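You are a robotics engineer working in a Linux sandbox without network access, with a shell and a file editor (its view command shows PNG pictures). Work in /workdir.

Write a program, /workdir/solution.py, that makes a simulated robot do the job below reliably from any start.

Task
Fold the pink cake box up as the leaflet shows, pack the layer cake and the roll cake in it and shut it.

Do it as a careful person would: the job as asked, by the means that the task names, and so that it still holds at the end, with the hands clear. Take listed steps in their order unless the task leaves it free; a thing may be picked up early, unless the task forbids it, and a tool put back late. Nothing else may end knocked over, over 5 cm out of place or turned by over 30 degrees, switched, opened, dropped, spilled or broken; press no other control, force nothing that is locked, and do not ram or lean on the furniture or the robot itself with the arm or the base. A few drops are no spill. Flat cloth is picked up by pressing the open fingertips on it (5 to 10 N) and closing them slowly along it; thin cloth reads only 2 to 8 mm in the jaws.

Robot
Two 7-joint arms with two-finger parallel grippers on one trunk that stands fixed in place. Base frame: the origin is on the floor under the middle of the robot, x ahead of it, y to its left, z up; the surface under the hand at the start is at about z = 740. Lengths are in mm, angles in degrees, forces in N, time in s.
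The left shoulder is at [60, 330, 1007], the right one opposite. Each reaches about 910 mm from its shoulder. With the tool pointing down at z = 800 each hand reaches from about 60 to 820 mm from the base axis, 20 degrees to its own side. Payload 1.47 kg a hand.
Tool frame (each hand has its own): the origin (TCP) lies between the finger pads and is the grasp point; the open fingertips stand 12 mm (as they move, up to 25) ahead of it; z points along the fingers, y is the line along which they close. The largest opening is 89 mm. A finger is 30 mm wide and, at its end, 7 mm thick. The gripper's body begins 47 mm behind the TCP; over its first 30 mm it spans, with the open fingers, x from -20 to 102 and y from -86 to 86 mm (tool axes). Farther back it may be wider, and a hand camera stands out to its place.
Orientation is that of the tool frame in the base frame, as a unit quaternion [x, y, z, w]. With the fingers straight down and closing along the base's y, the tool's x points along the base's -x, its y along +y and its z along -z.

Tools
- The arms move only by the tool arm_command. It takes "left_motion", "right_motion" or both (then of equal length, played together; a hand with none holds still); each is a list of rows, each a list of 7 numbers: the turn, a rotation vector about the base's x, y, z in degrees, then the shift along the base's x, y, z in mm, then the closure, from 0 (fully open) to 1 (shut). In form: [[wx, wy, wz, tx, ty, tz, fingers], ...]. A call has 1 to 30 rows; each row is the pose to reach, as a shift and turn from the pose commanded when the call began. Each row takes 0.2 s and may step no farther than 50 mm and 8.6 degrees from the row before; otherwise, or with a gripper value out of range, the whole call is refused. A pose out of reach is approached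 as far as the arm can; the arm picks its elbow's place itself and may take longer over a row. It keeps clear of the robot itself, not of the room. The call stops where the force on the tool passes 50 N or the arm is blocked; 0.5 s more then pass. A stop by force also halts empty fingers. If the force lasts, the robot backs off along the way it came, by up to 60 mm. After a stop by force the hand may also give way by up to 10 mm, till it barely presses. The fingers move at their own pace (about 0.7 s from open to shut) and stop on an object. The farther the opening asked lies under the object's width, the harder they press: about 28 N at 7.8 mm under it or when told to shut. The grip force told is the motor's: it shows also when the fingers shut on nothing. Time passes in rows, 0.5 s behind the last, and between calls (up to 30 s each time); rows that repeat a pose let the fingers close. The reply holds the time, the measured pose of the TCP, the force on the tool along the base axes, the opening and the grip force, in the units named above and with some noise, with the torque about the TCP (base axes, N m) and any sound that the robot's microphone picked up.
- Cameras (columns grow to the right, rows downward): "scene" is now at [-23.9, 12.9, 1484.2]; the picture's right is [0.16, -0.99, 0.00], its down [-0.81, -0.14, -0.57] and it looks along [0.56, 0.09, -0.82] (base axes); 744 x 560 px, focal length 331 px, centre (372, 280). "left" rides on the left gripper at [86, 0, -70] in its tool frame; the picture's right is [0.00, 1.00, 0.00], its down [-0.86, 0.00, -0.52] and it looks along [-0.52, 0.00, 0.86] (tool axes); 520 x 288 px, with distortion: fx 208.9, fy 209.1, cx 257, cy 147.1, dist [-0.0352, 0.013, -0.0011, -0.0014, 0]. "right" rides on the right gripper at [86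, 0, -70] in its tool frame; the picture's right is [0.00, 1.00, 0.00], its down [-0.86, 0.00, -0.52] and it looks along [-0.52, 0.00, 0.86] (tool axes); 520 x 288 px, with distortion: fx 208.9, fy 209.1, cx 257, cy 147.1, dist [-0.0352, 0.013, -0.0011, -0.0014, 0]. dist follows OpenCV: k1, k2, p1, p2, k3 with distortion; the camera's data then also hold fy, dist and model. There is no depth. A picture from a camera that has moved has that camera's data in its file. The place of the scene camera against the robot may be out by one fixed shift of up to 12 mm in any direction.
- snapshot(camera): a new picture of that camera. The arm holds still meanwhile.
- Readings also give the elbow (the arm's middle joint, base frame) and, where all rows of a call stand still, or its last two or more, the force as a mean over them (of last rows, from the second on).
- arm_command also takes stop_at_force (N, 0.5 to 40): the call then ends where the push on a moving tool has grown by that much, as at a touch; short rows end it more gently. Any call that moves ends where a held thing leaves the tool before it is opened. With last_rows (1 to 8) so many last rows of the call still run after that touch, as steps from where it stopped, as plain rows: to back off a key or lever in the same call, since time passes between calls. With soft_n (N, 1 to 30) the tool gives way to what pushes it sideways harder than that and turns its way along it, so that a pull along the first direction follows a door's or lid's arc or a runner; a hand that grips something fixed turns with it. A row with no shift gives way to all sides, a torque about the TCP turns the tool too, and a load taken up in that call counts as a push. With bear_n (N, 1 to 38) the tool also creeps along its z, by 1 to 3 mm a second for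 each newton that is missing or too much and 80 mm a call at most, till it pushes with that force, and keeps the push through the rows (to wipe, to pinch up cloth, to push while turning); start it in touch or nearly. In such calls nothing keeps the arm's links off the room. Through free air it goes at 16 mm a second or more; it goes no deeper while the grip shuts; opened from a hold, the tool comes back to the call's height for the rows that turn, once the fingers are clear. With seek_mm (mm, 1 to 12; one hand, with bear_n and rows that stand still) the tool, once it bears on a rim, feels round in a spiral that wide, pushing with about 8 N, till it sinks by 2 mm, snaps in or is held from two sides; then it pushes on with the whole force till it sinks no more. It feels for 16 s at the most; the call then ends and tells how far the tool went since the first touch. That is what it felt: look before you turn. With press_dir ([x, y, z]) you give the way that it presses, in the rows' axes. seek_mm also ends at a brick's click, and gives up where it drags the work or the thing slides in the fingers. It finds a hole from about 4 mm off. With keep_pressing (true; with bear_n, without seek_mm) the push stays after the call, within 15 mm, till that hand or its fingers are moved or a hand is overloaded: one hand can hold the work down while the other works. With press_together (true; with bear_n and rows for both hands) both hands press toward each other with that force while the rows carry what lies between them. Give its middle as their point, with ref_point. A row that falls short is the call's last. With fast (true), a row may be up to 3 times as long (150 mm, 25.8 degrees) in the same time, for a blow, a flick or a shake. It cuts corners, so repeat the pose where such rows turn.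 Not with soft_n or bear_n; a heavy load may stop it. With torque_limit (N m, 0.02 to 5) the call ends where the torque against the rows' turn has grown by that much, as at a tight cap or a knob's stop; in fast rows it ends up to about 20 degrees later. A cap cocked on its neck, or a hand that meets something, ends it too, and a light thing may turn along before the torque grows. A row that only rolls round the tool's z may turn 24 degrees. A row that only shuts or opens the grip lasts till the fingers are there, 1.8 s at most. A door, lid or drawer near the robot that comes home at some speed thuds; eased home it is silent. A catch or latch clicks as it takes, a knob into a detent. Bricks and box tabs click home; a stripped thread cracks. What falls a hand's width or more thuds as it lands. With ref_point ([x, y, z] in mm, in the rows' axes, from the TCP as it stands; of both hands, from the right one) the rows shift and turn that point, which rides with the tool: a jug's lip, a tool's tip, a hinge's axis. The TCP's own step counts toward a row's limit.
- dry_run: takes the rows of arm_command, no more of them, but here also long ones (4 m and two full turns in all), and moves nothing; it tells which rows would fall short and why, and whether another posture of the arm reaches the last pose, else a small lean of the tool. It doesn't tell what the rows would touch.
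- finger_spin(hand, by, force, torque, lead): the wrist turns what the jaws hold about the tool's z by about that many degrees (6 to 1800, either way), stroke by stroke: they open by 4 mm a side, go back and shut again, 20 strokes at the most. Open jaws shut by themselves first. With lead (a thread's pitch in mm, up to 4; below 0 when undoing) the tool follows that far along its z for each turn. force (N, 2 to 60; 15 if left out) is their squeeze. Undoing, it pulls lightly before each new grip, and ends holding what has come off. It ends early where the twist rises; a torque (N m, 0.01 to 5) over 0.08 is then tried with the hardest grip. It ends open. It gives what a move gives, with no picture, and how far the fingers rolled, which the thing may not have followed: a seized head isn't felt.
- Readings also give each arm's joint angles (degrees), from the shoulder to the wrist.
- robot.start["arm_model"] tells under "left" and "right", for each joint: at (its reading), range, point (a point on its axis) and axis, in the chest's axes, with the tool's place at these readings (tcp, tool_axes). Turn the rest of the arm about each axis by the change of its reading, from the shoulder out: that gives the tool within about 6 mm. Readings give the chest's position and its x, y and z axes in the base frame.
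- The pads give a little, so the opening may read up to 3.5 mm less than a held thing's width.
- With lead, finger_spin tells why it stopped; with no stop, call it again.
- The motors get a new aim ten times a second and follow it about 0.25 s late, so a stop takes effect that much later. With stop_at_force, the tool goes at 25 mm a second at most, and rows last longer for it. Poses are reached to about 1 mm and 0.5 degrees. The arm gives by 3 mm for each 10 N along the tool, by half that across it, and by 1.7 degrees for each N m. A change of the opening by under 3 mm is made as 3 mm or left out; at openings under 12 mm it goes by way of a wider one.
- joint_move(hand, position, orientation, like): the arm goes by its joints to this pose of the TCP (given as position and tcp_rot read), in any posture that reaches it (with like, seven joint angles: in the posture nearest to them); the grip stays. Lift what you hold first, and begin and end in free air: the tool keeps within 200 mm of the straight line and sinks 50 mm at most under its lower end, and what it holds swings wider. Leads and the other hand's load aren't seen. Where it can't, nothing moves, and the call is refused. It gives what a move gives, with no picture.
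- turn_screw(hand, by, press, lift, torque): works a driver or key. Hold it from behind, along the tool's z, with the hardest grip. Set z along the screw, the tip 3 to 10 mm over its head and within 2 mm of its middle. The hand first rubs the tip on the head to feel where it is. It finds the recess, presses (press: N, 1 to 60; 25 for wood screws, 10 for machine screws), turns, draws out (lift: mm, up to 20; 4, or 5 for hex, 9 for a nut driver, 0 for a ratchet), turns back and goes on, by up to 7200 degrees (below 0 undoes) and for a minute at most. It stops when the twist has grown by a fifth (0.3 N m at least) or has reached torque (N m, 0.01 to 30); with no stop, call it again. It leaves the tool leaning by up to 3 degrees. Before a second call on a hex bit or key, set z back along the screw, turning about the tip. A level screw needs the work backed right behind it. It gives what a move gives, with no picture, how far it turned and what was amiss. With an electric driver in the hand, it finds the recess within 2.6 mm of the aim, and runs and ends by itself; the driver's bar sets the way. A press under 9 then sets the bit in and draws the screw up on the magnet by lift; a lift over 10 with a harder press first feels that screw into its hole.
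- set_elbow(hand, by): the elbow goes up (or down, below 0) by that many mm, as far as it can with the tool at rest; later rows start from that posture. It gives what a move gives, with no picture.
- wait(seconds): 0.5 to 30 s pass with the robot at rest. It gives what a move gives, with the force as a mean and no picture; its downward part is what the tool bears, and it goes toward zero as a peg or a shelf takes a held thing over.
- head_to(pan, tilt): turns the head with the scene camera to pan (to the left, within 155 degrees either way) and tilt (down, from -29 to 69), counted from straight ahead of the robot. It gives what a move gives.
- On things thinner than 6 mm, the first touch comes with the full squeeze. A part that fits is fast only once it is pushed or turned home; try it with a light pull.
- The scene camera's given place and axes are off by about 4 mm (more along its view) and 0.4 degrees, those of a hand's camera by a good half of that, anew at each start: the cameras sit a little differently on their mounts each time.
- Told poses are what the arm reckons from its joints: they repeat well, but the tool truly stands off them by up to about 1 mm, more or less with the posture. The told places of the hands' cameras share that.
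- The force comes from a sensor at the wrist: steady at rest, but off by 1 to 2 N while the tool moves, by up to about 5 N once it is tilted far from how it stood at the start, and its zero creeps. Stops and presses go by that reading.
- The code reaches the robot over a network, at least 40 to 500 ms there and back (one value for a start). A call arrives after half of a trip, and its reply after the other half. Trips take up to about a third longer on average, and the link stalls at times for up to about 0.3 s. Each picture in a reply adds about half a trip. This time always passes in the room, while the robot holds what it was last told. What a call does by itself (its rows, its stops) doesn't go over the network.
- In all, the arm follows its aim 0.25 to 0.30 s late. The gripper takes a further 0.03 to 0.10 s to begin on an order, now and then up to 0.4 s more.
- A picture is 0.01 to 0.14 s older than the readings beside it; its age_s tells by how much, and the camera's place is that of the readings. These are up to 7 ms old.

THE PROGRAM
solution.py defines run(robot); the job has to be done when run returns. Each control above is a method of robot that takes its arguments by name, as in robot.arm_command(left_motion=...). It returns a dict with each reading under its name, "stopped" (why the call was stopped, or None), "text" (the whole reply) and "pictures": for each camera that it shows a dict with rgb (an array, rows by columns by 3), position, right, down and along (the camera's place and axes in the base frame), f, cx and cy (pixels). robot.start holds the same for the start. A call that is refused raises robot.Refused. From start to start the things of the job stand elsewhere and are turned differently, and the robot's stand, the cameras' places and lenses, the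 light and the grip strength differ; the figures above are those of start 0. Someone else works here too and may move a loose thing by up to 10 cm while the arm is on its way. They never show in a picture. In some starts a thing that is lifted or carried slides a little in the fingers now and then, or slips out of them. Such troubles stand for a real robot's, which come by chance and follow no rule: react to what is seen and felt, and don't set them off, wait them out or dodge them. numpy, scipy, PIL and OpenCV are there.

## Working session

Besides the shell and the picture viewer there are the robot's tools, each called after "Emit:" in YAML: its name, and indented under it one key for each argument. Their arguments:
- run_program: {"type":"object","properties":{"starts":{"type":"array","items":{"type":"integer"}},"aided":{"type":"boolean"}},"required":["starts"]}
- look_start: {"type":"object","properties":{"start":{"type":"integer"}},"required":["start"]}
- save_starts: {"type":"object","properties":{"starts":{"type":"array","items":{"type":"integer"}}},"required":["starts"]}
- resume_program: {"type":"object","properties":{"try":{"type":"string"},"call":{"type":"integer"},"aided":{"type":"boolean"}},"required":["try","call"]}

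Start 0 reads:
time_s: 0.0
left_position: [451.3, 286.9, 1016.3]
left_tcp_rot: [0.0, 1.0, 0.001, 0.001]
left_force: [0.0, 0.0, 0.0]
left_moment: [0.0, 0.0, 0.0]
left_gripper_width: 88.8
left_gripper_force: 0.1
left_joint angles: [73.9, -32.5, -55.0, 124.2, -27.0, 77.3, -150.0]
left_elbow: [64.9, 468.9, 1270.0]
right_position: [488.2, -618.5, 1036.7]
right_tcp_rot: [0.0, 1.0, 0.0, 0.0]
right_force: [0.0, 0.0, 0.0]
right_moment: [0.0, 0.0, 0.0]
right_gripper_width: 88.8
right_gripper_force: 0.0
right_joint angles: [-21.7, 7.4, -13.2, 96.7, 1.8, 76.0, 144.8]
right_elbow: [137.8, -374.0, 1291.2]
chest position: [-0.0, -0.1, 1006.9]
chest axes: [[1.0, 0.0, 0.0], [0.0, 1.0, 0.0], [0.0, 0.0, 1.0]]
head pan, tilt: [9.4, 55.4]
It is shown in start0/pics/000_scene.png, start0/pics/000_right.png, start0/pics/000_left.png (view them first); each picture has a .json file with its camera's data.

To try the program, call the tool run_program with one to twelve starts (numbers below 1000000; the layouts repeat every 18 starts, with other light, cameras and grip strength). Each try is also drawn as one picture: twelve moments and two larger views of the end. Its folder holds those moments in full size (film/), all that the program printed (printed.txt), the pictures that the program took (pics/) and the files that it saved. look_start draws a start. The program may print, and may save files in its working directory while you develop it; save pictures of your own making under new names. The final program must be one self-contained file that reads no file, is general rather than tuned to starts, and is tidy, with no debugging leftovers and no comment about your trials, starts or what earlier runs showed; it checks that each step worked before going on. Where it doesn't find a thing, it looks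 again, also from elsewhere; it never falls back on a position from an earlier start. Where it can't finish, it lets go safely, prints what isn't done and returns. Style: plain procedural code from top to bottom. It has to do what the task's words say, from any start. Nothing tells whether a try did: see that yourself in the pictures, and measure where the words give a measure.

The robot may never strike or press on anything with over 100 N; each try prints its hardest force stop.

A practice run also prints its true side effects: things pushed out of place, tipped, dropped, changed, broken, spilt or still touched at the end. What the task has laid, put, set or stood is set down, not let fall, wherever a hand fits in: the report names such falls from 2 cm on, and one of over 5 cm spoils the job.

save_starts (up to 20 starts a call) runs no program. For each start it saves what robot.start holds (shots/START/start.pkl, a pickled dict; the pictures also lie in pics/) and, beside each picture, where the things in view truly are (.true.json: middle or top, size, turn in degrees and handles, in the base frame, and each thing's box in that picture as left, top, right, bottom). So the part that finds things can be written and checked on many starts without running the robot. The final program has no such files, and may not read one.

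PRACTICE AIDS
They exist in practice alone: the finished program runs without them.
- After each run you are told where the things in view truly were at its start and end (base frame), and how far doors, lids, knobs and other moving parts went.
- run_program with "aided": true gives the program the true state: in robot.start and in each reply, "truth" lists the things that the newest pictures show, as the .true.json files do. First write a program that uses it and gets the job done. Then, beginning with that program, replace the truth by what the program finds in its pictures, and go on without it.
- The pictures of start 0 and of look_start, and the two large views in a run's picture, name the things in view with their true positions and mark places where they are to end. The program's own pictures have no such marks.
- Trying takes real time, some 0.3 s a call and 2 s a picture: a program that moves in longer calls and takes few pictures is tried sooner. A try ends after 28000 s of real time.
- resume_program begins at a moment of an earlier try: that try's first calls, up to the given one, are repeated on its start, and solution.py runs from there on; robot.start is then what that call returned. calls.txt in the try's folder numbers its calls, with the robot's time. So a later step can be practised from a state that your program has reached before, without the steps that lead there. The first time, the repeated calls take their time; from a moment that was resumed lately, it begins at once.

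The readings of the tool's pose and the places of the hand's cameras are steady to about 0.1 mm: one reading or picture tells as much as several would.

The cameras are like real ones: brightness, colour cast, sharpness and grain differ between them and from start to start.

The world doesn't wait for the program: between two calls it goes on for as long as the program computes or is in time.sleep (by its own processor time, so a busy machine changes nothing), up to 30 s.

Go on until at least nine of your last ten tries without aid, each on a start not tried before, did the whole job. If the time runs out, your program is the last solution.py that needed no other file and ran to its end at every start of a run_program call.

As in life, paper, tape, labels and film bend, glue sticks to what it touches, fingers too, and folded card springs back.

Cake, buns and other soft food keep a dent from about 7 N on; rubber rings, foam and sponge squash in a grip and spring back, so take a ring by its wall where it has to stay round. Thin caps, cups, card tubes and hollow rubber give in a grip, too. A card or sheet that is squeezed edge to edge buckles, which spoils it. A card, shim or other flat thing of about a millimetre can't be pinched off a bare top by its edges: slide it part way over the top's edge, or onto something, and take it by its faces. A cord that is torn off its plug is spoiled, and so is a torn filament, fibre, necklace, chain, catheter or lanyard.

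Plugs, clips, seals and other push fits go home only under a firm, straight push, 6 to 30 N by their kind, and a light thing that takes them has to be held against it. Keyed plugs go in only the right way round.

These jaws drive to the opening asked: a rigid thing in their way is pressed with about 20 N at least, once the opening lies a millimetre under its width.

```bash
cd /workdir; ls -laR . | head -50; cat start0/pics/*.json; nproc; free -g; python3 --version
```

```text
.:
total 16
drwxr-xr-x  4 agent agent 4096 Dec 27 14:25 .
drwxr-xr-x 22 root  root  4096 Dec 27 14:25 ..
drwxr-xr-x  2 agent agent 4096 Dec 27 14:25 pics
drwxr-xr-x  3 agent agent 4096 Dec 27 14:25 start0

./pics:
total 8
drwxr-xr-x 2 agent agent 4096 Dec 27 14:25 .
drwxr-xr-x 4 agent agent 4096 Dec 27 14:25 ..

./start0:
total 12
drwxr-xr-x 3 agent agent 4096 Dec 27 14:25 .
drwxr-xr-x 4 agent agent 4096 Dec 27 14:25 ..
drwxr-xr-x 2 agent agent 4096 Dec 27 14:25 pics

./start0/pics:
total 1088
drwxr-xr-x 2 agent agent   4096 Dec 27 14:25 .
drwxr-xr-x 3 agent agent   4096 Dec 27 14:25 ..
-rw-r--r-- 1 agent agent    272 Jan  1  1970 000_left.json
-rw-r--r-- 1 agent agent 242451 Jan  1  1970 000_left.png
-rw-r--r-- 1 agent agent    274 Jan  1  1970 000_right.json
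-rw-r--r-- 1 agent agent 231162 Jan  1  1970 000_right.png
-rw-r--r-- 1 agent agent    194 Jan  1  1970 000_scene.json
-rw-r--r-- 1 agent agent 613852 Jan  1  1970 000_scene.png
{"position": [365.7, 287.4, 1086.2], "right": [0.0017, 1.0, 0.0013], "down": [0.8553, -0.0021, 0.5182], "along": [0.5182, 0.0003, -0.8553], "f": 208.9, "cx": 257.0, "cy": 147.1, "fy": 209.1, "dist": [-0.0352, 0.013, -0.0011, -0.0014, 0], "model": "radial", "age_s": 0.035}{"position": [401.9, -617.9, 1107.5], "right": [0.0015, 1.0, -0.0002], "down": [0.8563, -0.0012, 0.5166], "along": [0.5166, -0.001, -0.8563], "f": 208.9, "cx": 257.0, "cy": 147.1, "fy": 209.1, "dist": [-0.0352, 0.013, -0.0011, -0.0014, 0], "model": "radial", "age_s": 0.039}{"position": [-23.9, 12.9, 1484.2], "right": [0.164, -0.9865, 0.0], "down": [-0.8122, -0.1351, -0.5675], "along": [0.5598, 0.0931, -0.8234], "f": 331.2, "cx": 372.0, "cy": 280.0, "age_s": 0.029}2
               total        used        free      shared  buff/cache   available
Mem:               3           0           3           0           0           3
Swap:              0           0           0
Python 3.13.15
```

View /workdir/start0/pics/000_scene.png

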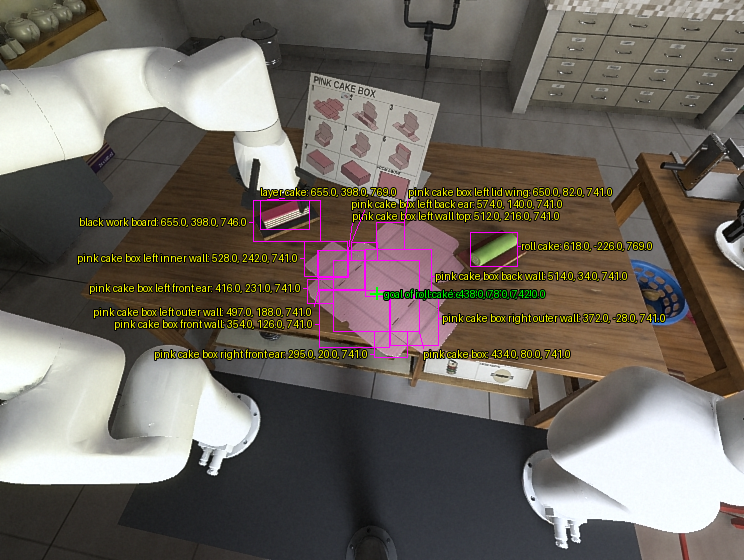

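View /workdir/start0/pics/000_right.png

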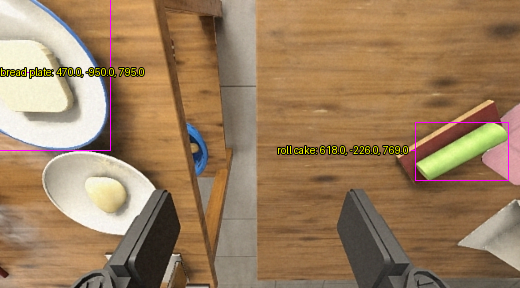

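View /workdir/start0/pics/000_left.png

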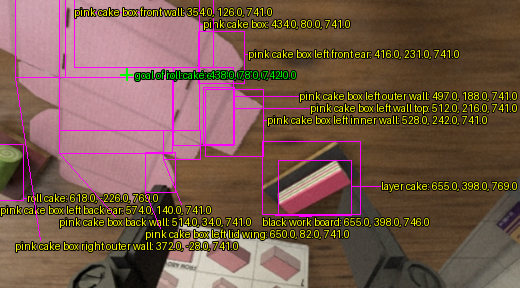

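Emit:
save_starts:
  starts: [0,1,2,3,4,5,6,7,8,9,10,11,12,13,14,15,16,17]

```text
shots/0: start.pkl, pics/000_scene.true.json, pics/000_right.true.json, pics/000_left.true.json
shots/1: start.pkl, pics/000_scene.true.json, pics/000_right.true.json, pics/000_left.true.json
shots/2: start.pkl, pics/000_scene.true.json, pics/000_right.true.json, pics/000_left.true.json
shots/3: start.pkl, pics/000_scene.true.json, pics/000_right.true.json, pics/000_left.true.json
shots/4: start.pkl, pics/000_scene.true.json, pics/000_right.true.json, pics/000_left.true.json
shots/5: start.pkl, pics/000_scene.true.json, pics/000_right.true.json, pics/000_left.true.json
shots/6: start.pkl, pics/000_scene.true.json, pics/000_right.true.json, pics/000_left.true.json
shots/7: start.pkl, pics/000_scene.true.json, pics/000_right.true.json, pics/000_left.true.json
shots/8: start.pkl, pics/000_scene.true.json, pics/000_right.true.json, pics/000_left.true.json
shots/9: start.pkl, pics/000_scene.true.json, pics/000_right.true.json, pics/000_left.true.json
shots/10: start.pkl, pics/000_scene.true.json, pics/000_right.true.json, pics/000_left.true.json
shots/11: start.pkl, pics/000_scene.true.json, pics/000_right.true.json, pics/000_left.true.json
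shots/12: start.pkl, pics/000_scene.true.json, pics/000_right.true.json, pics/000_left.true.json
shots/13: start.pkl, pics/000_scene.true.json, pics/000_right.true.json, pics/000_left.true.json
shots/14: start.pkl, pics/000_scene.true.json, pics/000_right.true.json, pics/000_left.true.json
shots/15: start.pkl, pics/000_scene.true.json, pics/000_right.true.json, pics/000_left.true.json
shots/16: start.pkl, pics/000_scene.true.json, pics/000_right.true.json, pics/000_left.true.json
shots/17: start.pkl, pics/000_scene.true.json, pics/000_right.true.json, pics/000_left.true.json
```

```bash
cd /workdir; ls -R shots/0; for f in shots/0/pics/*.true.json; do echo $f; cat $f; echo; done; python3 -c "
import pickle
d=pickle.load(open('shots/0/start.pkl','rb'))
for k,v in d.items():
    if k=='pictures':
        for c,p in v.items(): print(c,{a:(b if a!='rgb' else b.shape) for a,b in p.items()})
    else: print(k,v)
"; pip list 2>/dev/null
```

```text
shots/0:
pics
start.pkl

shots/0/pics:
000_left.json
000_left.png
000_left.true.json
000_right.json
000_right.png
000_right.true.json
000_scene.json
000_scene.png
000_scene.true.json
shots/0/pics/000_left.true.json
{"time_s": 0.0, "things": [{"name": "pink cake box", "centre": [434.0, 80.0, 741.0], "size": [191.0, 127.0, 2.0], "yaw": -120.0, "tilt": 0, "foot_top_z": [740.0, 742.0], "box": [59, -3, 199, 130]}, {"name": "layer cake", "centre": [655.0, 398.0, 769.0], "size": [140.0, 42.0, 34.0], "yaw": -51.0, "tilt": 0, "foot_top_z": [752.0, 786.0], "box": [278, 160, 351, 215]}, {"name": "pink cake box inside", "top": [438.0, 78.0, 742.0], "size": [152.0, 101.0], "yaw": -120.0}, {"name": "roll cake", "centre": [618.0, -226.0, 769.0], "size": [140.0, 42.0, 35.0], "yaw": 132.0, "tilt": 0, "foot_top_z": [752.0, 787.0], "box": [-12, 144,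 23, 200]}, {"name": "pink cake box left front ear", "centre": [416.0, 231.0, 741.0], "handles": [[431.0, 249.0, 741.0]], "moves": "turns", "axis": [0.87, -0.5, 0.0], "pivot": [400.0, 208.0, 741.0], "now": -0.0, "shut_open": [90.0, 0.0], "box": [198, 31, 244, 83]}, {"name": "pink cake box left inner wall", "centre": [528.0, 242.0, 741.0], "handles": [[538.0, 260.0, 741.0]], "moves": "turns", "axis": [0.87, -0.5, 0.0], "pivot": [513.0, 218.0, 741.0], "now": 0.0, "shut_open": [90.0, 0.0], "box": [205, 89, 263, 156]}, {"name": "pink cake box left wall top", "centre": [512.0, 216.0, 741.0], "moves": "turns", "axis": [0.87, -0.5, 0.0], "pivot": [511.0, 213.0, 741.0], "now": 0.0, "shut_open": [90.0, 0.0], "box": [203, 87, 234, 144]}, {"name": "pink cake box left outer wall", "centre": [497.0, 188.0, 741.0], "moves": "turns", "axis": [0.87, -0.5, 0.0], "pivot": [482.0, 163.0, 741.0], "now": 0.0, "shut_open": [90.0, 0.0], "box": [173, 67, 233, 145]}, {"name": "pink cake box front wall", "centre": [354.0, 126.0, 741.0], "moves": "turns", "axis": [0.5, 0.87, 0.0], "pivot": [379.0, 112.0, 741.0], "now": 0.0, "shut_open": [90.0, 0.0], "box": [74, -3, 213, 67]}, {"name": "pink cake box left back ear", "centre": [574.0, 140.0, 741.0], "handles": [[582.0, 162.0, 741.0]], "moves": "turns", "axis": [0.87, -0.5, 0.0], "pivot": [561.0, 115.0, 741.0], "now": 0.0, "shut_open": [90.0, 0.0], "box": [163, 130, 200, 159]}, {"name": "black work board", "centre": [655.0, 398.0, 746.0], "size": [180.0, 100.0, 12.0], "yaw": -51.0, "tilt": 0, "foot_top_z": [740.0, 752.0], "box": [262, 141, 360, 214]}, {"name": "pink cake box back wall", "centre": [514.0, 34.0, 741.0], "moves": "turns", "axis": [-0.5, -0.87, 0.0], "pivot": [489.0, 48.0, 741.0], "now": -0.0, "shut_open": [90.0, 0.0], "box": [59, 77, 172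, 153]}, {"name": "pink cake box left lid wing", "centre": [650.0, 82.0, 741.0], "handles": [[672.0, 92.0, 741.0]], "moves": "turns", "axis": [0.87, -0.5, 0.0], "pivot": [636.0, 65.0, 741.0], "now": 0.0, "shut_open": [90.0, 0.0], "box": [145, 152, 175, 192]}, {"name": "pink cake box right front ear", "centre": [295.0, 20.0, 741.0], "handles": [[286.0, -2.0, 741.0]], "moves": "turns", "axis": [-0.87, 0.5, 0.0], "pivot": [307.0, 46.0, 741.0], "now": -0.0, "shut_open": [90.0, 0.0]}, {"name": "bread plate", "centre": [470.0, -950.0, 795.0], "size": [230.0, 230.0, 29.0], "yaw": 0.0, "tilt": 0, "foot_top_z": [780.0, 809.0]}, {"name": "pink cake box right outer wall", "centre": [372.0, -28.0, 741.0], "moves": "turns", "axis": [-0.87, 0.5, 0.0], "pivot": [386.0, -3.0, 741.0], "now": 0.0, "shut_open": [90.0, 0.0], "box": [15, -3, 65, 77]}]}
shots/0/pics/000_right.true.json
{"time_s": 0.0, "things": [{"name": "pink cake box", "centre": [434.0, 80.0, 741.0], "size": [191.0, 127.0, 2.0], "yaw": -120.0, "tilt": 0, "foot_top_z": [740.0, 742.0]}, {"name": "layer cake", "centre": [655.0, 398.0, 769.0], "size": [140.0, 42.0, 34.0], "yaw": -51.0, "tilt": 0, "foot_top_z": [752.0, 786.0]}, {"name": "pink cake box inside", "top": [438.0, 78.0, 742.0], "size": [152.0, 101.0], "yaw": -120.0}, {"name": "roll cake", "centre": [618.0, -226.0, 769.0], "size": [140.0, 42.0, 35.0], "yaw": 132.0, "tilt": 0, "foot_top_z": [752.0, 787.0], "box": [415, 122, 508, 180]}, {"name": "pink cake box left front ear", "centre": [416.0, 231.0, 741.0], "handles": [[431.0, 249.0, 741.0]], "moves": "turns", "axis": [0.87, -0.5, 0.0], "pivot": [400.0, 208.0, 741.0], "now": -0.0, "shut_open": [90.0, 0.0]}, {"name": "pink cake box left inner wall", "centre": [528.0, 242.0, 741.0], "handles": [[538.0, 260.0, 741.0]], "moves":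 "turns", "axis": [0.87, -0.5, 0.0], "pivot": [513.0, 218.0, 741.0], "now": 0.0, "shut_open": [90.0, 0.0]}, {"name": "pink cake box left wall top", "centre": [512.0, 216.0, 741.0], "moves": "turns", "axis": [0.87, -0.5, 0.0], "pivot": [511.0, 213.0, 741.0], "now": 0.0, "shut_open": [90.0, 0.0]}, {"name": "pink cake box left outer wall", "centre": [497.0, 188.0, 741.0], "moves": "turns", "axis": [0.87, -0.5, 0.0], "pivot": [482.0, 163.0, 741.0], "now": 0.0, "shut_open": [90.0, 0.0]}, {"name": "pink cake box front wall", "centre": [354.0, 126.0, 741.0], "moves": "turns", "axis": [0.5, 0.87, 0.0], "pivot": [379.0, 112.0, 741.0], "now": 0.0, "shut_open": [90.0, 0.0]}, {"name": "pink cake box left back ear", "centre": [574.0, 140.0, 741.0], "handles": [[582.0, 162.0, 741.0]], "moves": "turns", "axis": [0.87, -0.5, 0.0], "pivot": [561.0, 115.0, 741.0], "now": 0.0, "shut_open": [90.0, 0.0]}, {"name": "black work board", "centre": [655.0, 398.0, 746.0], "size": [180.0, 100.0, 12.0], "yaw": -51.0, "tilt": 0, "foot_top_z": [740.0, 752.0]}, {"name": "pink cake box back wall", "centre": [514.0, 34.0, 741.0], "moves": "turns", "axis": [-0.5, -0.87, 0.0], "pivot": [489.0, 48.0, 741.0], "now": -0.0, "shut_open": [90.0, 0.0]}, {"name": "pink cake box left lid wing", "centre": [650.0, 82.0, 741.0], "handles": [[672.0, 92.0, 741.0]], "moves": "turns", "axis": [0.87, -0.5, 0.0], "pivot": [636.0, 65.0, 741.0], "now": 0.0, "shut_open": [90.0, 0.0]}, {"name": "pink cake box right front ear", "centre": [295.0, 20.0, 741.0], "handles": [[286.0, -2.0, 741.0]], "moves": "turns", "axis": [-0.87, 0.5, 0.0], "pivot": [307.0, 46.0, 741.0], "now": -0.0, "shut_open": [90.0, 0.0]}, {"name": "bread plate", "centre": [470.0, -950.0, 795.0], "size": [230.0, 230.0, 29.0], "yaw": 0.0, "tilt": 0, "foot_top_z":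 [780.0, 809.0], "box": [-15, -4, 110, 150]}, {"name": "pink cake box right outer wall", "centre": [372.0, -28.0, 741.0], "moves": "turns", "axis": [-0.87, 0.5, 0.0], "pivot": [386.0, -3.0, 741.0], "now": 0.0, "shut_open": [90.0, 0.0]}]}
shots/0/pics/000_scene.true.json
{"time_s": 0.0, "things": [{"name": "pink cake box", "centre": [434.0, 80.0, 741.0], "size": [191.0, 127.0, 2.0], "yaw": -120.0, "tilt": 0, "foot_top_z": [740.0, 742.0], "box": [333, 260, 419, 331]}, {"name": "layer cake", "centre": [655.0, 398.0, 769.0], "size": [140.0, 42.0, 34.0], "yaw": -51.0, "tilt": 0, "foot_top_z": [752.0, 786.0], "box": [260, 200, 309, 229]}, {"name": "pink cake box inside", "top": [438.0, 78.0, 742.0], "size": [152.0, 101.0], "yaw": -120.0}, {"name": "roll cake", "centre": [618.0, -226.0, 769.0], "size": [140.0, 42.0, 35.0], "yaw": 132.0, "tilt": 0, "foot_top_z": [752.0, 787.0], "box": [470, 232, 517, 266]}, {"name": "pink cake box left front ear", "centre": [416.0, 231.0, 741.0], "handles": [[431.0, 249.0, 741.0]], "moves": "turns", "axis": [0.87, -0.5, 0.0], "pivot": [400.0, 208.0, 741.0], "now": -0.0, "shut_open": [90.0, 0.0], "box": [307, 279, 333, 303]}, {"name": "pink cake box left inner wall", "centre": [528.0, 242.0, 741.0], "handles": [[538.0, 260.0, 741.0]], "moves": "turns", "axis": [0.87, -0.5, 0.0], "pivot": [513.0, 218.0, 741.0], "now": 0.0, "shut_open": [90.0, 0.0], "box": [304, 241, 347, 276]}, {"name": "pink cake box left wall top", "centre": [512.0, 216.0, 741.0], "moves": "turns", "axis": [0.87, -0.5, 0.0], "pivot": [511.0, 213.0, 741.0], "now": 0.0, "shut_open": [90.0, 0.0], "box": [317, 250, 348, 277]}, {"name": "pink cake box left outer wall", "centre": [497.0, 188.0, 741.0], "moves": "turns", "axis": [0.87, -0.5, 0.0], "pivot": [482.0, 163.0, 741.0], "now":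 0.0, "shut_open": [90.0, 0.0], "box": [318, 250, 364, 289]}, {"name": "pink cake box front wall", "centre": [354.0, 126.0, 741.0], "moves": "turns", "axis": [0.5, 0.87, 0.0], "pivot": [379.0, 112.0, 741.0], "now": 0.0, "shut_open": [90.0, 0.0], "box": [319, 290, 389, 347]}, {"name": "pink cake box left back ear", "centre": [574.0, 140.0, 741.0], "handles": [[582.0, 162.0, 741.0]], "moves": "turns", "axis": [0.87, -0.5, 0.0], "pivot": [561.0, 115.0, 741.0], "now": 0.0, "shut_open": [90.0, 0.0], "box": [351, 242, 377, 260]}, {"name": "black work board", "centre": [655.0, 398.0, 746.0], "size": [180.0, 100.0, 12.0], "yaw": -51.0, "tilt": 0, "foot_top_z": [740.0, 752.0], "box": [253, 200, 320, 241]}, {"name": "pink cake box back wall", "centre": [514.0, 34.0, 741.0], "moves": "turns", "axis": [-0.5, -0.87, 0.0], "pivot": [489.0, 48.0, 741.0], "now": -0.0, "shut_open": [90.0, 0.0], "box": [365, 249, 431, 296]}, {"name": "pink cake box left lid wing", "centre": [650.0, 82.0, 741.0], "handles": [[672.0, 92.0, 741.0]], "moves": "turns", "axis": [0.87, -0.5, 0.0], "pivot": [636.0, 65.0, 741.0], "now": 0.0, "shut_open": [90.0, 0.0], "box": [376, 222, 404, 249]}, {"name": "pink cake box right front ear", "centre": [295.0, 20.0, 741.0], "handles": [[286.0, -2.0, 741.0]], "moves": "turns", "axis": [-0.87, 0.5, 0.0], "pivot": [307.0, 46.0, 741.0], "now": -0.0, "shut_open": [90.0, 0.0], "box": [374, 331, 407, 357]}, {"name": "bread plate", "centre": [470.0, -950.0, 795.0], "size": [230.0, 230.0, 29.0], "yaw": 0.0, "tilt": 0, "foot_top_z": [780.0, 809.0]}, {"name": "pink cake box right outer wall", "centre": [372.0, -28.0, 741.0], "moves": "turns", "axis": [-0.87, 0.5, 0.0], "pivot": [386.0, -3.0, 741.0], "now": 0.0, "shut_open": [90.0, 0.0], "box": [390, 297, 438, 345]}]}
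stopped None
text time_s: 0.0
left_position: [451.3, 286.9, 1016.3]
left_tcp_rot: [0.0, 1.0, 0.001, 0.001]
left_force: [0.0, 0.0, 0.0]
left_moment: [0.0, 0.0, 0.0]
left_gripper_width: 88.8
left_gripper_force: 0.1
left_joint angles: [73.9, -32.5, -55.0, 124.2, -27.0, 77.3, -150.0]
left_elbow: [64.9, 468.9, 1270.0]
right_position: [488.2, -618.5, 1036.7]
right_tcp_rot: [0.0, 1.0, 0.0, 0.0]
right_force: [0.0, 0.0, 0.0]
right_moment: [0.0, 0.0, 0.0]
right_gripper_width: 88.8
right_gripper_force: 0.0
right_joint angles: [-21.7, 7.4, -13.2, 96.7, 1.8, 76.0, 144.8]
right_elbow: [137.8, -374.0, 1291.2]
chest position: [-0.0, -0.1, 1006.9]
chest axes: [[1.0, 0.0, 0.0], [0.0, 1.0, 0.0], [0.0, 0.0, 1.0]]
head pan, tilt: [9.4, 55.4]
time_s 0.0
left_position [451.3, 286.9, 1016.3]
left_tcp_rot [0.0, 1.0, 0.001, 0.001]
left_force [0.0, 0.0, 0.0]
left_moment [0.0, 0.0, 0.0]
left_gripper_width 88.8
left_gripper_force 0.1
left_joint angles [73.9, -32.5, -55.0, 124.2, -27.0, 77.3, -150.0]
left_elbow [64.9, 468.9, 1270.0]
right_position [488.2, -618.5, 1036.7]
right_tcp_rot [0.0, 1.0, 0.0, 0.0]
right_force [0.0, 0.0, 0.0]
right_moment [0.0, 0.0, 0.0]
right_gripper_width 88.8
right_gripper_force 0.0
right_joint angles [-21.7, 7.4, -13.2, 96.7, 1.8, 76.0, 144.8]
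right_elbow [137.8, -374.0, 1291.2]
chest position [-0.0, -0.1, 1006.9]
chest axes [[1.0, 0.0, 0.0], [0.0, 1.0, 0.0], [0.0, 0.0, 1.0]]
head pan, tilt [9.4, 55.4]
scene {'position': array([ -23.9,   12.9, 1484.2]), 'right': array([ 0.164 , -0.9865,  0.    ]), 'down': array([-0.8122, -0.1351, -0.5675]), 'along': array([ 0.5598,  0.0931, -0.8234]), 'f': 331.2, 'cx': 372.0, 'cy': 280.0, 'age_s': 0.029, 'rgb': (560, 744, 3)}
right {'position': array([ 401.9, -617.9, 1107.5]), 'right': array([ 1.5e-03,  1.0e+00, -2.0e-04]), 'down': array([ 0.8563, -0.0012,  0.5166]), 'along': array([ 0.5166, -0.001 , -0.8563]), 'f': 208.9, 'cx': 257.0, 'cy': 147.1, 'fy': 209.1, 'dist': array([-0.0352,  0.013 , -0.0011, -0.0014,  0.    ]), 'model': 'radial', 'age_s': 0.039, 'rgb': (288, 520, 3)}
left {'position': array([ 365.7,  287.4, 1086.2]), 'right': array([0.0017, 1.    , 0.0013]), 'down': array([ 0.8553, -0.0021,  0.5182]), 'along': array([ 5.182e-01,  3.000e-04, -8.553e-01]), 'f': 208.9, 'cx': 257.0, 'cy': 147.1, 'fy': 209.1, 'dist': array([-0.0352,  0.013 , -0.0011, -0.0014,  0.    ]), 'model': 'radial', 'age_s': 0.035, 'rgb': (288, 520, 3)}
arm_model {'left': {'at': [73.94, -32.52, -55.0, 124.18, -26.95, 77.29, -150.02], 'range': [[-175.0, 175.0], [-116.0, 118.0], [-175.0, 175.0], [-3.0, 181.0], [-175.0, 175.0], [-95.0, 178.0], [-175.0, 175.0]], 'point': [[60.0, 330.0, 0.0], [60.0, 330.0, 0.0], [16.4, 481.4, 247.1], [64.8, 468.9, 263.3], [384.9, 324.7, 255.9], [384.9, 324.7, 255.9], [451.0, 286.8, 159.0]], 'axis': [[0.0, 0.0, -1.0], [0.961, 0.2766, 0.0], [0.1487, -0.5166, -0.8432], [0.3602, 0.8224, -0.4403], [-0.8454, 0.4873, 0.2186], [0.4998, 0.8661, 0.0022], [-0.0024, -0.0011, 1.0]], 'slides': [False, False, False, False, False, False, False], 'tcp': [451.3, 287.0, 9.2], 'tool_axes':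 [[-1.0, 0.0002, -0.0024], [0.0002, 1.0, 0.0011], [0.0024, 0.0011, -1.0]]}, 'right': {'at': [-21.7, 7.44, -13.2, 96.71, 1.75, 76.03, 144.8], 'range': [[-175.0, 175.0], [-116.0, 118.0], [-175.0, 175.0], [-3.0, 181.0], [-175.0, 175.0], [-95.0, 178.0], [-175.0, 175.0]], 'point': [[60.0, -330.0, 0.0], [60.0, -330.0, 0.0], [95.3, -344.0, 290.5], [137.9, -373.9, 283.9], [426.1, -574.4, 276.5], [426.1, -574.4, 276.5], [488.2, -618.3, 179.6]], 'axis': [[0.0, 0.0, 1.0], [0.3698, 0.9291, 0.0], [0.1203, -0.0479, 0.9916], [0.5704, 0.8209, -0.0296], [0.7929, -0.5596, -0.241], [0.5767, 0.817, 0.0001], [0.0005, -0.0002, -1.0]], 'slides': [False, False, False, False, False, False, False], 'tcp': [488.3, -618.3, 29.8], 'tool_axes': [[-1.0, 0.0002, -0.0005], [0.0002, 1.0, -0.0002], [0.0005, -0.0002, -1.0]]}}
```

```bash
cd /workdir; mkdir -p tmp; python3 -c "
import pickle,cv2,numpy as np,json
ims=[]
for s in range(18):
    d=pickle.load(open(f'shots/{s}/start.pkl','rb'))
    im=d['pictures']['scene']['rgb'].copy()
    cv2.putText(im,str(s),(10,40),0,1.3,(255,255,0),3)
    ims.append(im)
    T=json.load(open(f'shots/{s}/pics/000_scene.true.json'))['things']
    print(s,d['left_position'],d['right_position'],d['head pan, tilt'],d['pictures']['scene']['position'],d['pictures']['scene']['f'])
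    for t in T:
        if 'size' in t: print('    ',t['name'],t.get('centre',t.get('top')),t['size'],t['yaw'])
for k in range(3):
    m=np.vstack([np.hstack(ims[6*k:6*k+3]),np.hstack(ims[6*k+3:6*k+6])])
    cv2.imwrite(f'tmp/m{k}.png',m[:,:,::-1])
"
```

```text
0 [451.3, 286.9, 1016.3] [488.2, -618.5, 1036.7] [9.4, 55.4] [ -23.9   12.9 1484.2] 331.2
     pink cake box [434.0, 80.0, 741.0] [191.0, 127.0, 2.0] -120.0
     layer cake [655.0, 398.0, 769.0] [140.0, 42.0, 34.0] -51.0
     pink cake box inside [438.0, 78.0, 742.0] [152.0, 101.0] -120.0
     roll cake [618.0, -226.0, 769.0] [140.0, 42.0, 35.0] 132.0
     black work board [655.0, 398.0, 746.0] [180.0, 100.0, 12.0] -51.0
     bread plate [470.0, -950.0, 795.0] [230.0, 230.0, 29.0] 0.0
1 [351.9, 604.0, 1030.4] [354.5, -601.4, 1031.2] [-5.0, 57.2] [ -25.3   -6.6 1481.8] 365.8
     pink cake box [550.0, -13.0, 741.0] [191.0, 127.0, 2.0] -92.0
     layer cake [731.0, 365.0, 769.0] [140.0, 42.0, 34.0] -19.0
     pink cake box inside [554.0, -13.0, 742.0] [152.0, 101.0] -92.0
     roll cake [679.0, -310.0, 769.0] [140.0, 42.0, 35.0] -159.0
2 [497.3, 316.4, 984.9] [484.5, -624.2, 1044.8] [7.1, 54.6] [ -22.4   10.  1485.4] 296.3
     pink cake box [411.0, 98.0, 741.0] [191.0, 127.0, 2.0] -60.0
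     layer cake [604.0, 328.0, 771.0] [140.0, 42.0, 34.0] 33.0
     pink cake box inside [414.0, 100.0, 742.0] [152.0, 101.0] -60.0
     roll cake [608.0, -270.0, 769.0] [140.0, 42.0, 35.0] -143.0
     black work board [604.0, 328.0, 748.0] [180.0, 100.0, 12.0] 33.0
3 [309.7, 642.6, 1047.3] [455.0, -83.9, 981.8] [5.8, 52.3] [ -19.6    8.4 1488.5] 285.4
     pink cake box [489.0, 102.0, 741.0] [191.0, 127.0, 2.0] -55.0
     layer cake [676.0, 382.0, 770.0] [140.0, 42.0, 34.0] -82.0
     pink cake box inside [493.0, 104.0, 742.0] [152.0, 101.0] -55.0
     roll cake [633.0, -283.0, 769.0] [140.0, 42.0, 35.0] -146.0
     red work board [633.0, -283.0, 746.0] [180.0, 100.0, 12.0] -146.0
4 [439.3, 144.4, 1016.0] [353.5, -602.5, 1051.9] [7.9, 50.7] [ -18.    11.6 1491. ] 290.4
     pink cake box [562.0, -28.0, 741.0] [191.0, 127.0, 2.0] -108.0
     layer cake [671.0, 388.0, 769.0] [140.0, 42.0, 34.0] -150.0
     pink cake box inside [566.0, -29.0, 742.0] [152.0, 101.0] -108.0
     roll cake [711.0, -298.0, 769.0] [140.0, 42.0, 35.0] -155.0
     black work board [671.0, 388.0, 746.0] [180.0, 100.0, 12.0] -150.0
5 [420.6, 192.3, 1081.1] [371.7, -123.5, 1075.5] [-1.1, 53.1] [ -20.    -1.6 1487.4] 281.9
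     pink cake box [459.0, 7.0, 741.0] [191.0, 127.0, 2.0] -99.0
     layer cake [595.0, 325.0, 769.0] [140.0, 42.0, 34.0] 129.0
     pink cake box inside [463.0, 6.0, 742.0] [152.0, 101.0] -99.0
     roll cake [640.0, -354.0, 769.0] [140.0, 42.0, 35.0] 159.0
6 [495.8, 327.7, 1039.2] [438.3, -149.1, 1024.4] [9.9, 50.1] [ -17.9   14.7 1491.8] 347.8
     pink cake box [547.0, 90.0, 741.0] [191.0, 127.0, 2.0] -106.0
     layer cake [638.0, 435.0, 769.0] [140.0, 42.0, 34.0] -50.0
     pink cake box inside [550.0, 88.0, 742.0] [152.0, 101.0] -106.0
     roll cake [618.0, -220.0, 769.0] [140.0, 42.0, 35.0] -93.0
     red work board [618.0, -220.0, 746.0] [180.0, 100.0, 12.0] -93.0
     black work board [638.0, 435.0, 746.0] [180.0, 100.0, 12.0] -50.0
7 [354.2, 602.2, 1047.5] [513.9, -756.6, 976.4] [-6.0, 53.3] [ -20.7   -8.5 1487.1] 348.4
     pink cake box [517.0, -22.0, 741.0] [191.0, 127.0, 2.0] -125.0
     layer cake [707.0, 318.0, 769.0] [140.0, 42.0, 34.0] -7.0
     pink cake box inside [521.0, -24.0, 742.0] [152.0, 101.0] -125.0
     roll cake [695.0, -264.0, 771.0] [140.0, 42.0, 35.0] -152.0
     bread plate [520.0, -1050.0, 795.0] [230.0, 230.0, 29.0] 0.0
     noodle dough [749.0, -1021.0, 799.0] [97.0, 77.0, 19.0] 0.0
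     dough plate [750.0, -1020.0, 795.0] [220.0, 220.0, 29.0] 0.0
8 [372.6, 121.6, 1076.9] [353.3, -602.5, 1012.7] [-0.9, 52.0] [-1.880e+01 -1.300e+00  1.489e+03] 313.9
     pink cake box [504.0, -22.0, 741.0] [191.0, 127.0, 2.0] -111.0
     layer cake [657.0, 383.0, 769.0] [140.0, 42.0, 34.0] -27.0
     pink cake box inside [507.0, -23.0, 742.0] [152.0, 101.0] -111.0
     roll cake [612.0, -313.0, 769.0] [140.0, 42.0, 35.0] -51.0
9 [451.7, 283.3, 974.7] [377.7, -105.2, 1066.7] [8.9, 56.3] [ -24.8   12.1 1483. ] 310.3
     pink cake box [377.0, 116.0, 741.0] [191.0, 127.0, 2.0] -81.0
     layer cake [523.0, 374.0, 769.0] [140.0, 42.0, 34.0] 102.0
     pink cake box inside [381.0, 117.0, 742.0] [152.0, 101.0] -81.0
     roll cake [607.0, -270.0, 769.0] [140.0, 42.0, 35.0] 150.0
     black work board [523.0, 374.0, 746.0] [180.0, 100.0, 12.0] 102.0
10 [433.9, 162.7, 999.1] [350.6, -606.0, 1002.2] [3.6, 54.0] [ -21.2    5.1 1486.2] 322.7
     pink cake box [459.0, -34.0, 741.0] [191.0, 127.0, 2.0] -64.0
     layer cake [636.0, 352.0, 769.0] [140.0, 42.0, 34.0] -112.0
     pink cake box inside [463.0, -32.0, 742.0] [152.0, 101.0] -64.0
     roll cake [673.0, -283.0, 769.0] [140.0, 42.0, 35.0] 68.0
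     black work board [636.0, 352.0, 746.0] [180.0, 100.0, 12.0] -112.0
11 [485.4, 109.0, 982.3] [463.1, -254.0, 1007.8] [-2.6, 55.4] [ -22.8   -3.6 1484.2] 304.6
     pink cake box [448.0, -61.0, 741.0] [191.0, 127.0, 2.0] -58.0
     layer cake [550.0, 293.0, 769.0] [140.0, 42.0, 34.0] 99.0
     pink cake box inside [451.0, -59.0, 742.0] [152.0, 101.0] -58.0
     roll cake [561.0, -373.0, 769.0] [140.0, 42.0, 35.0] 14.0
     red work board [561.0, -373.0, 746.0] [180.0, 100.0, 12.0] 14.0
12 [425.6, 322.8, 1012.6] [441.4, -139.3, 1005.6] [13.5, 57.7] [ -27.8   17.8 1481.1] 353.6
     pink cake box [494.0, 118.0, 741.0] [191.0, 127.0, 2.0] -109.0
     layer cake [633.0, 423.0, 769.0] [140.0, 42.0, 34.0] -23.0
     pink cake box inside [498.0, 117.0, 742.0] [152.0, 101.0] -109.0
     roll cake [572.0, -272.0, 769.0] [140.0, 42.0, 35.0] -15.0
     red work board [572.0, -272.0, 746.0] [180.0, 100.0, 12.0] -15.0
13 [579.2, 206.4, 980.3] [423.4, -186.4, 1037.9] [-13.4, 50.6] [ -19.5  -19.6 1491.1] 362.3
     pink cake box [447.0, -61.0, 741.0] [191.0, 127.0, 2.0] -110.0
     layer cake [680.0, 242.0, 769.0] [140.0, 42.0, 34.0] -165.0
     pink cake box inside [451.0, -63.0, 742.0] [152.0, 101.0] -110.0
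     roll cake [637.0, -284.0, 771.0] [140.0, 42.0, 35.0] 15.0
     black work board [680.0, 242.0, 746.0] [180.0, 100.0, 12.0] -165.0
14 [468.1, 646.6, 1036.2] [454.5, -304.1, 1044.9] [-6.4, 51.4] [ -18.6   -9.3 1490. ] 298.7
     pink cake box [516.0, -43.0, 741.0] [191.0, 127.0, 2.0] -80.0
     layer cake [698.0, 249.0, 769.0] [140.0, 42.0, 34.0] 117.0
     pink cake box inside [520.0, -43.0, 742.0] [152.0, 101.0] -80.0
     roll cake [633.0, -381.0, 769.0] [140.0, 42.0, 35.0] -122.0
     red work board [633.0, -381.0, 746.0] [180.0, 100.0, 12.0] -122.0
15 [423.8, 185.2, 1043.5] [464.6, -238.8, 1005.5] [-1.5, 54.9] [ -22.2   -2.1 1485. ] 290.3
     pink cake box [395.0, -30.0, 741.0] [191.0, 127.0, 2.0] -79.0
     layer cake [528.0, 333.0, 769.0] [140.0, 42.0, 34.0] 39.0
     pink cake box inside [399.0, -29.0, 742.0] [152.0, 101.0] -79.0
     roll cake [599.0, -320.0, 769.0] [140.0, 42.0, 35.0] 43.0
     red work board [599.0, -320.0, 746.0] [180.0, 100.0, 12.0] 43.0
16 [493.3, 308.3, 988.6] [400.0, -541.1, 1037.0] [13.7, 40.5] [ -10.    22.5 1507. ] 316.4
     pink cake box [539.0, 96.0, 741.0] [191.0, 127.0, 2.0] -58.0
     layer cake [681.0, 433.0, 769.0] [140.0, 42.0, 34.0] -65.0
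     pink cake box inside [542.0, 98.0, 742.0] [152.0, 101.0] -58.0
     roll cake [705.0, -133.0, 769.0] [140.0, 42.0, 35.0] 30.0
     black work board [681.0, 433.0, 746.0] [180.0, 100.0, 12.0] -65.0
17 [443.1, 258.2, 1007.5] [465.3, -649.4, 1026.7] [-0.8, 56.2] [-2.3800e+01 -1.1000e+00  1.4831e+03] 324.6
     pink cake box [503.0, 43.0, 741.0] [191.0, 127.0, 2.0] -119.0
     layer cake [611.0, 385.0, 769.0] [140.0, 42.0, 34.0] 62.0
     pink cake box inside [506.0, 41.0, 742.0] [152.0, 101.0] -119.0
     roll cake [650.0, -285.0, 769.0] [140.0, 42.0, 35.0] 110.0
     black work board [611.0, 385.0, 746.0] [180.0, 100.0, 12.0] 62.0
     bread plate [520.0, -1000.0, 795.0] [230.0, 230.0, 29.0] 0.0
```

View /workdir/tmp/m0.png

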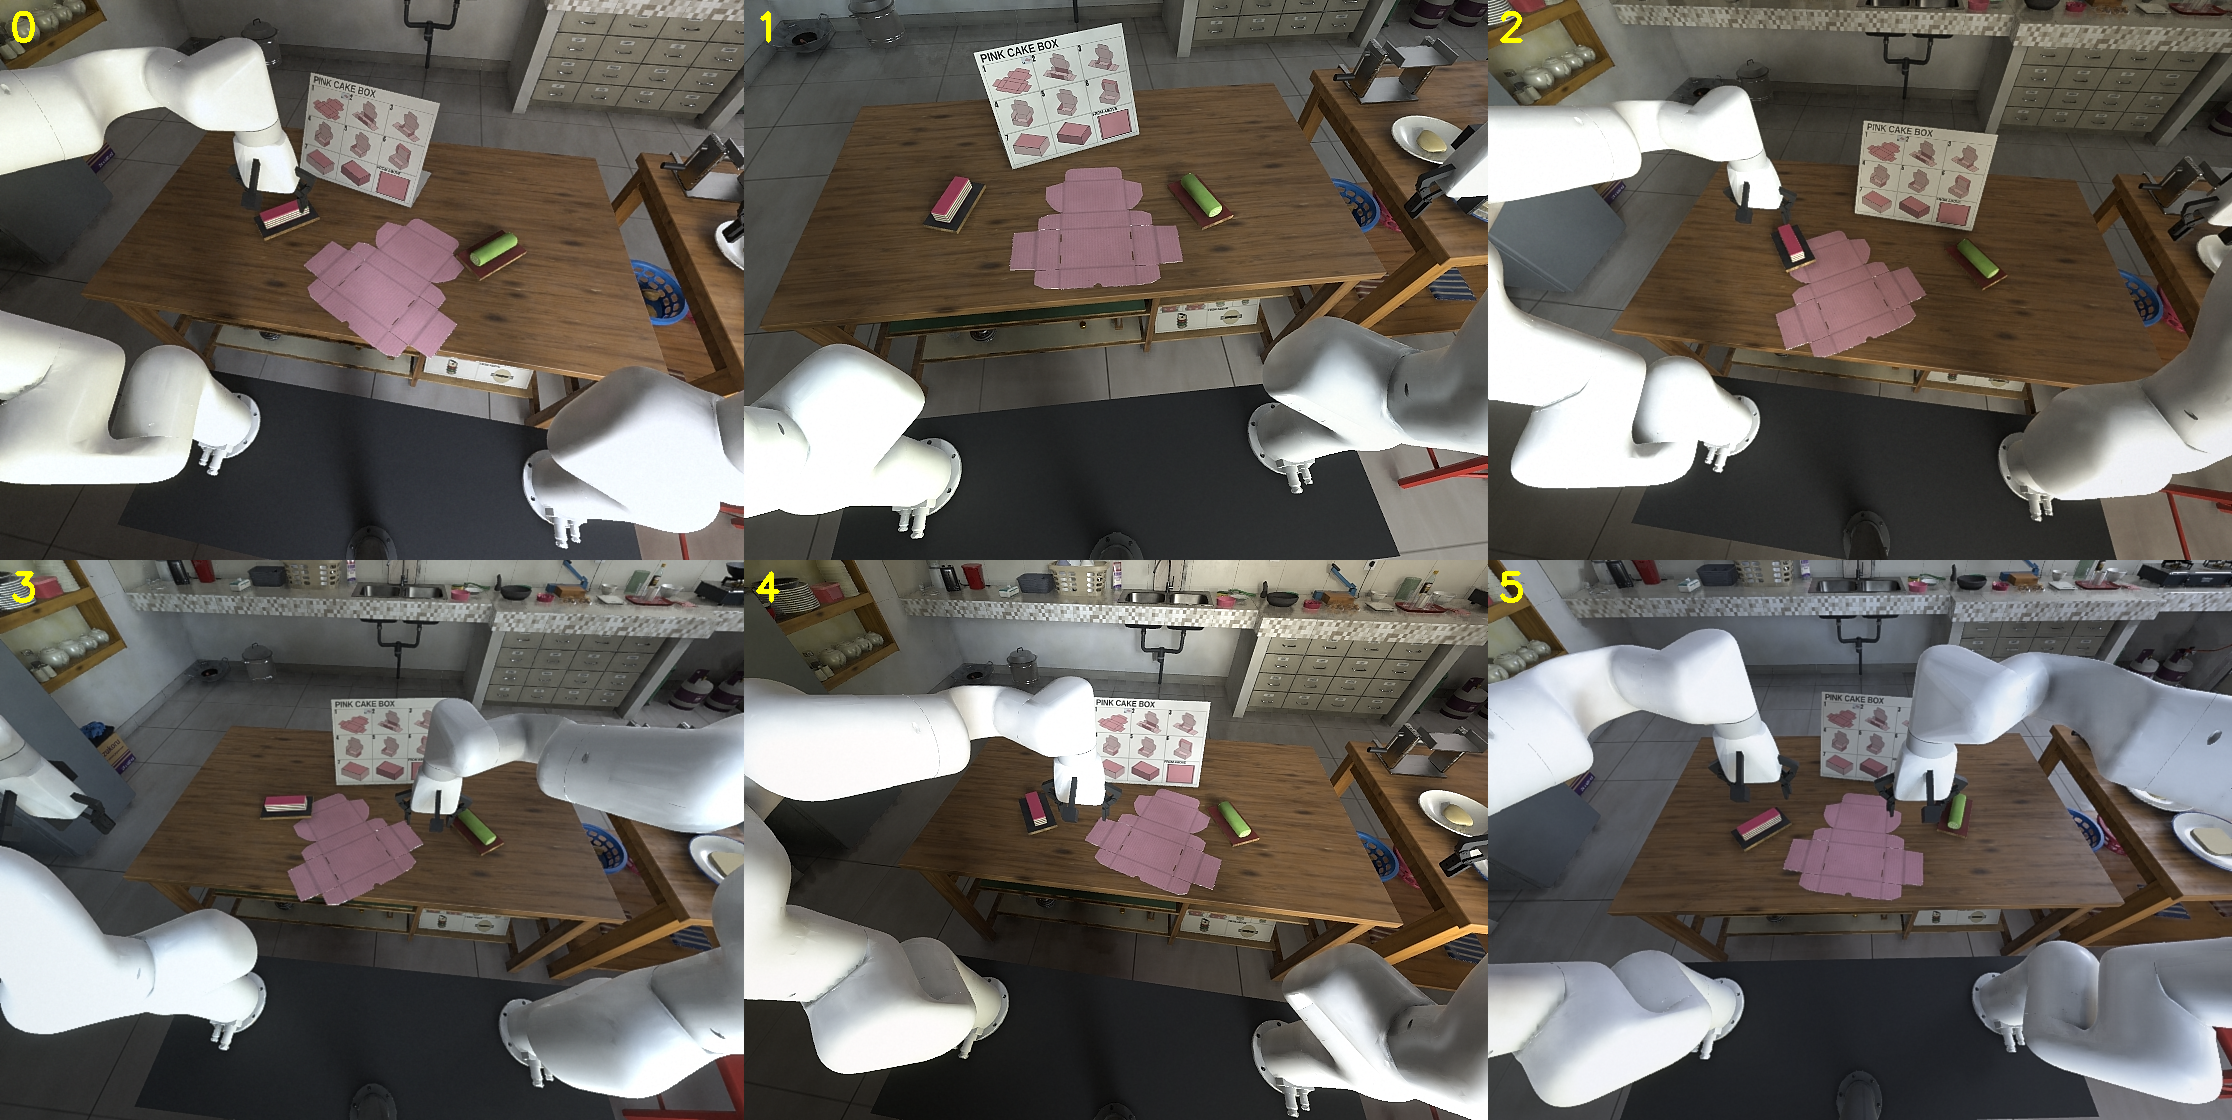

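```bash
cd /workdir; python3 -c "
import pickle,cv2,numpy as np,json
d=pickle.load(open(f'shots/1/start.pkl','rb'))
im=d['pictures']['scene']['rgb']
c=im[10:300,200:470]
cv2.imwrite('tmp/a.png',cv2.resize(c,None,fx=4,fy=4,interpolation=cv2.INTER_CUBIC)[:,:,::-1])
import collections
names=collections.Counter()
for s in range(18):
    T=json.load(open(f'shots/{s}/pics/000_scene.true.json'))['things']
    for t in T: names[t['name']]+=1
print(names)
T=json.load(open(f'shots/1/pics/000_scene.true.json'))['things']
for t in T: print(t)
"
```

```text
Counter({'pink cake box': 18, 'layer cake': 18, 'pink cake box inside': 18, 'roll cake': 18, 'pink cake box left wall top': 15, 'pink cake box left outer wall': 15, 'pink cake box left inner wall': 14, 'pink cake box left front ear': 13, 'pink cake box back wall': 13, 'pink cake box left back ear': 12, 'pink cake box right front ear': 12, 'pink cake box right outer wall': 12, 'pink cake box front wall': 11, 'pink cake box right wall top': 11, 'pink cake box right back ear': 10, 'black work board': 9, 'pink cake box right inner wall': 9, 'pink cake box left lid wing': 8, 'red work board': 6, 'pink cake box lid': 5, 'pink cake box right lid wing': 5, 'pink cake box tuck flap': 4, 'bread plate': 3, 'noodle dough': 1, 'dough plate': 1})
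{'name': 'pink cake box', 'centre': [550.0, -13.0, 741.0], 'size': [191.0, 127.0, 2.0], 'yaw': -92.0, 'tilt': 0, 'foot_top_z': [740.0, 742.0], 'box': [314, 226, 392, 270]}
{'name': 'layer cake', 'centre': [731.0, 365.0, 769.0], 'size': [140.0, 42.0, 34.0], 'yaw': -19.0, 'tilt': 0, 'foot_top_z': [752.0, 786.0], 'box': [187, 176, 228, 223]}
{'name': 'pink cake box inside', 'top': [554.0, -13.0, 742.0], 'size': [152.0, 101.0], 'yaw': -92.0}
{'name': 'roll cake', 'centre': [679.0, -310.0, 769.0], 'size': [140.0, 42.0, 35.0], 'yaw': -159.0, 'tilt': 0, 'foot_top_z': [752.0, 787.0], 'box': [437, 174, 478, 217]}
```

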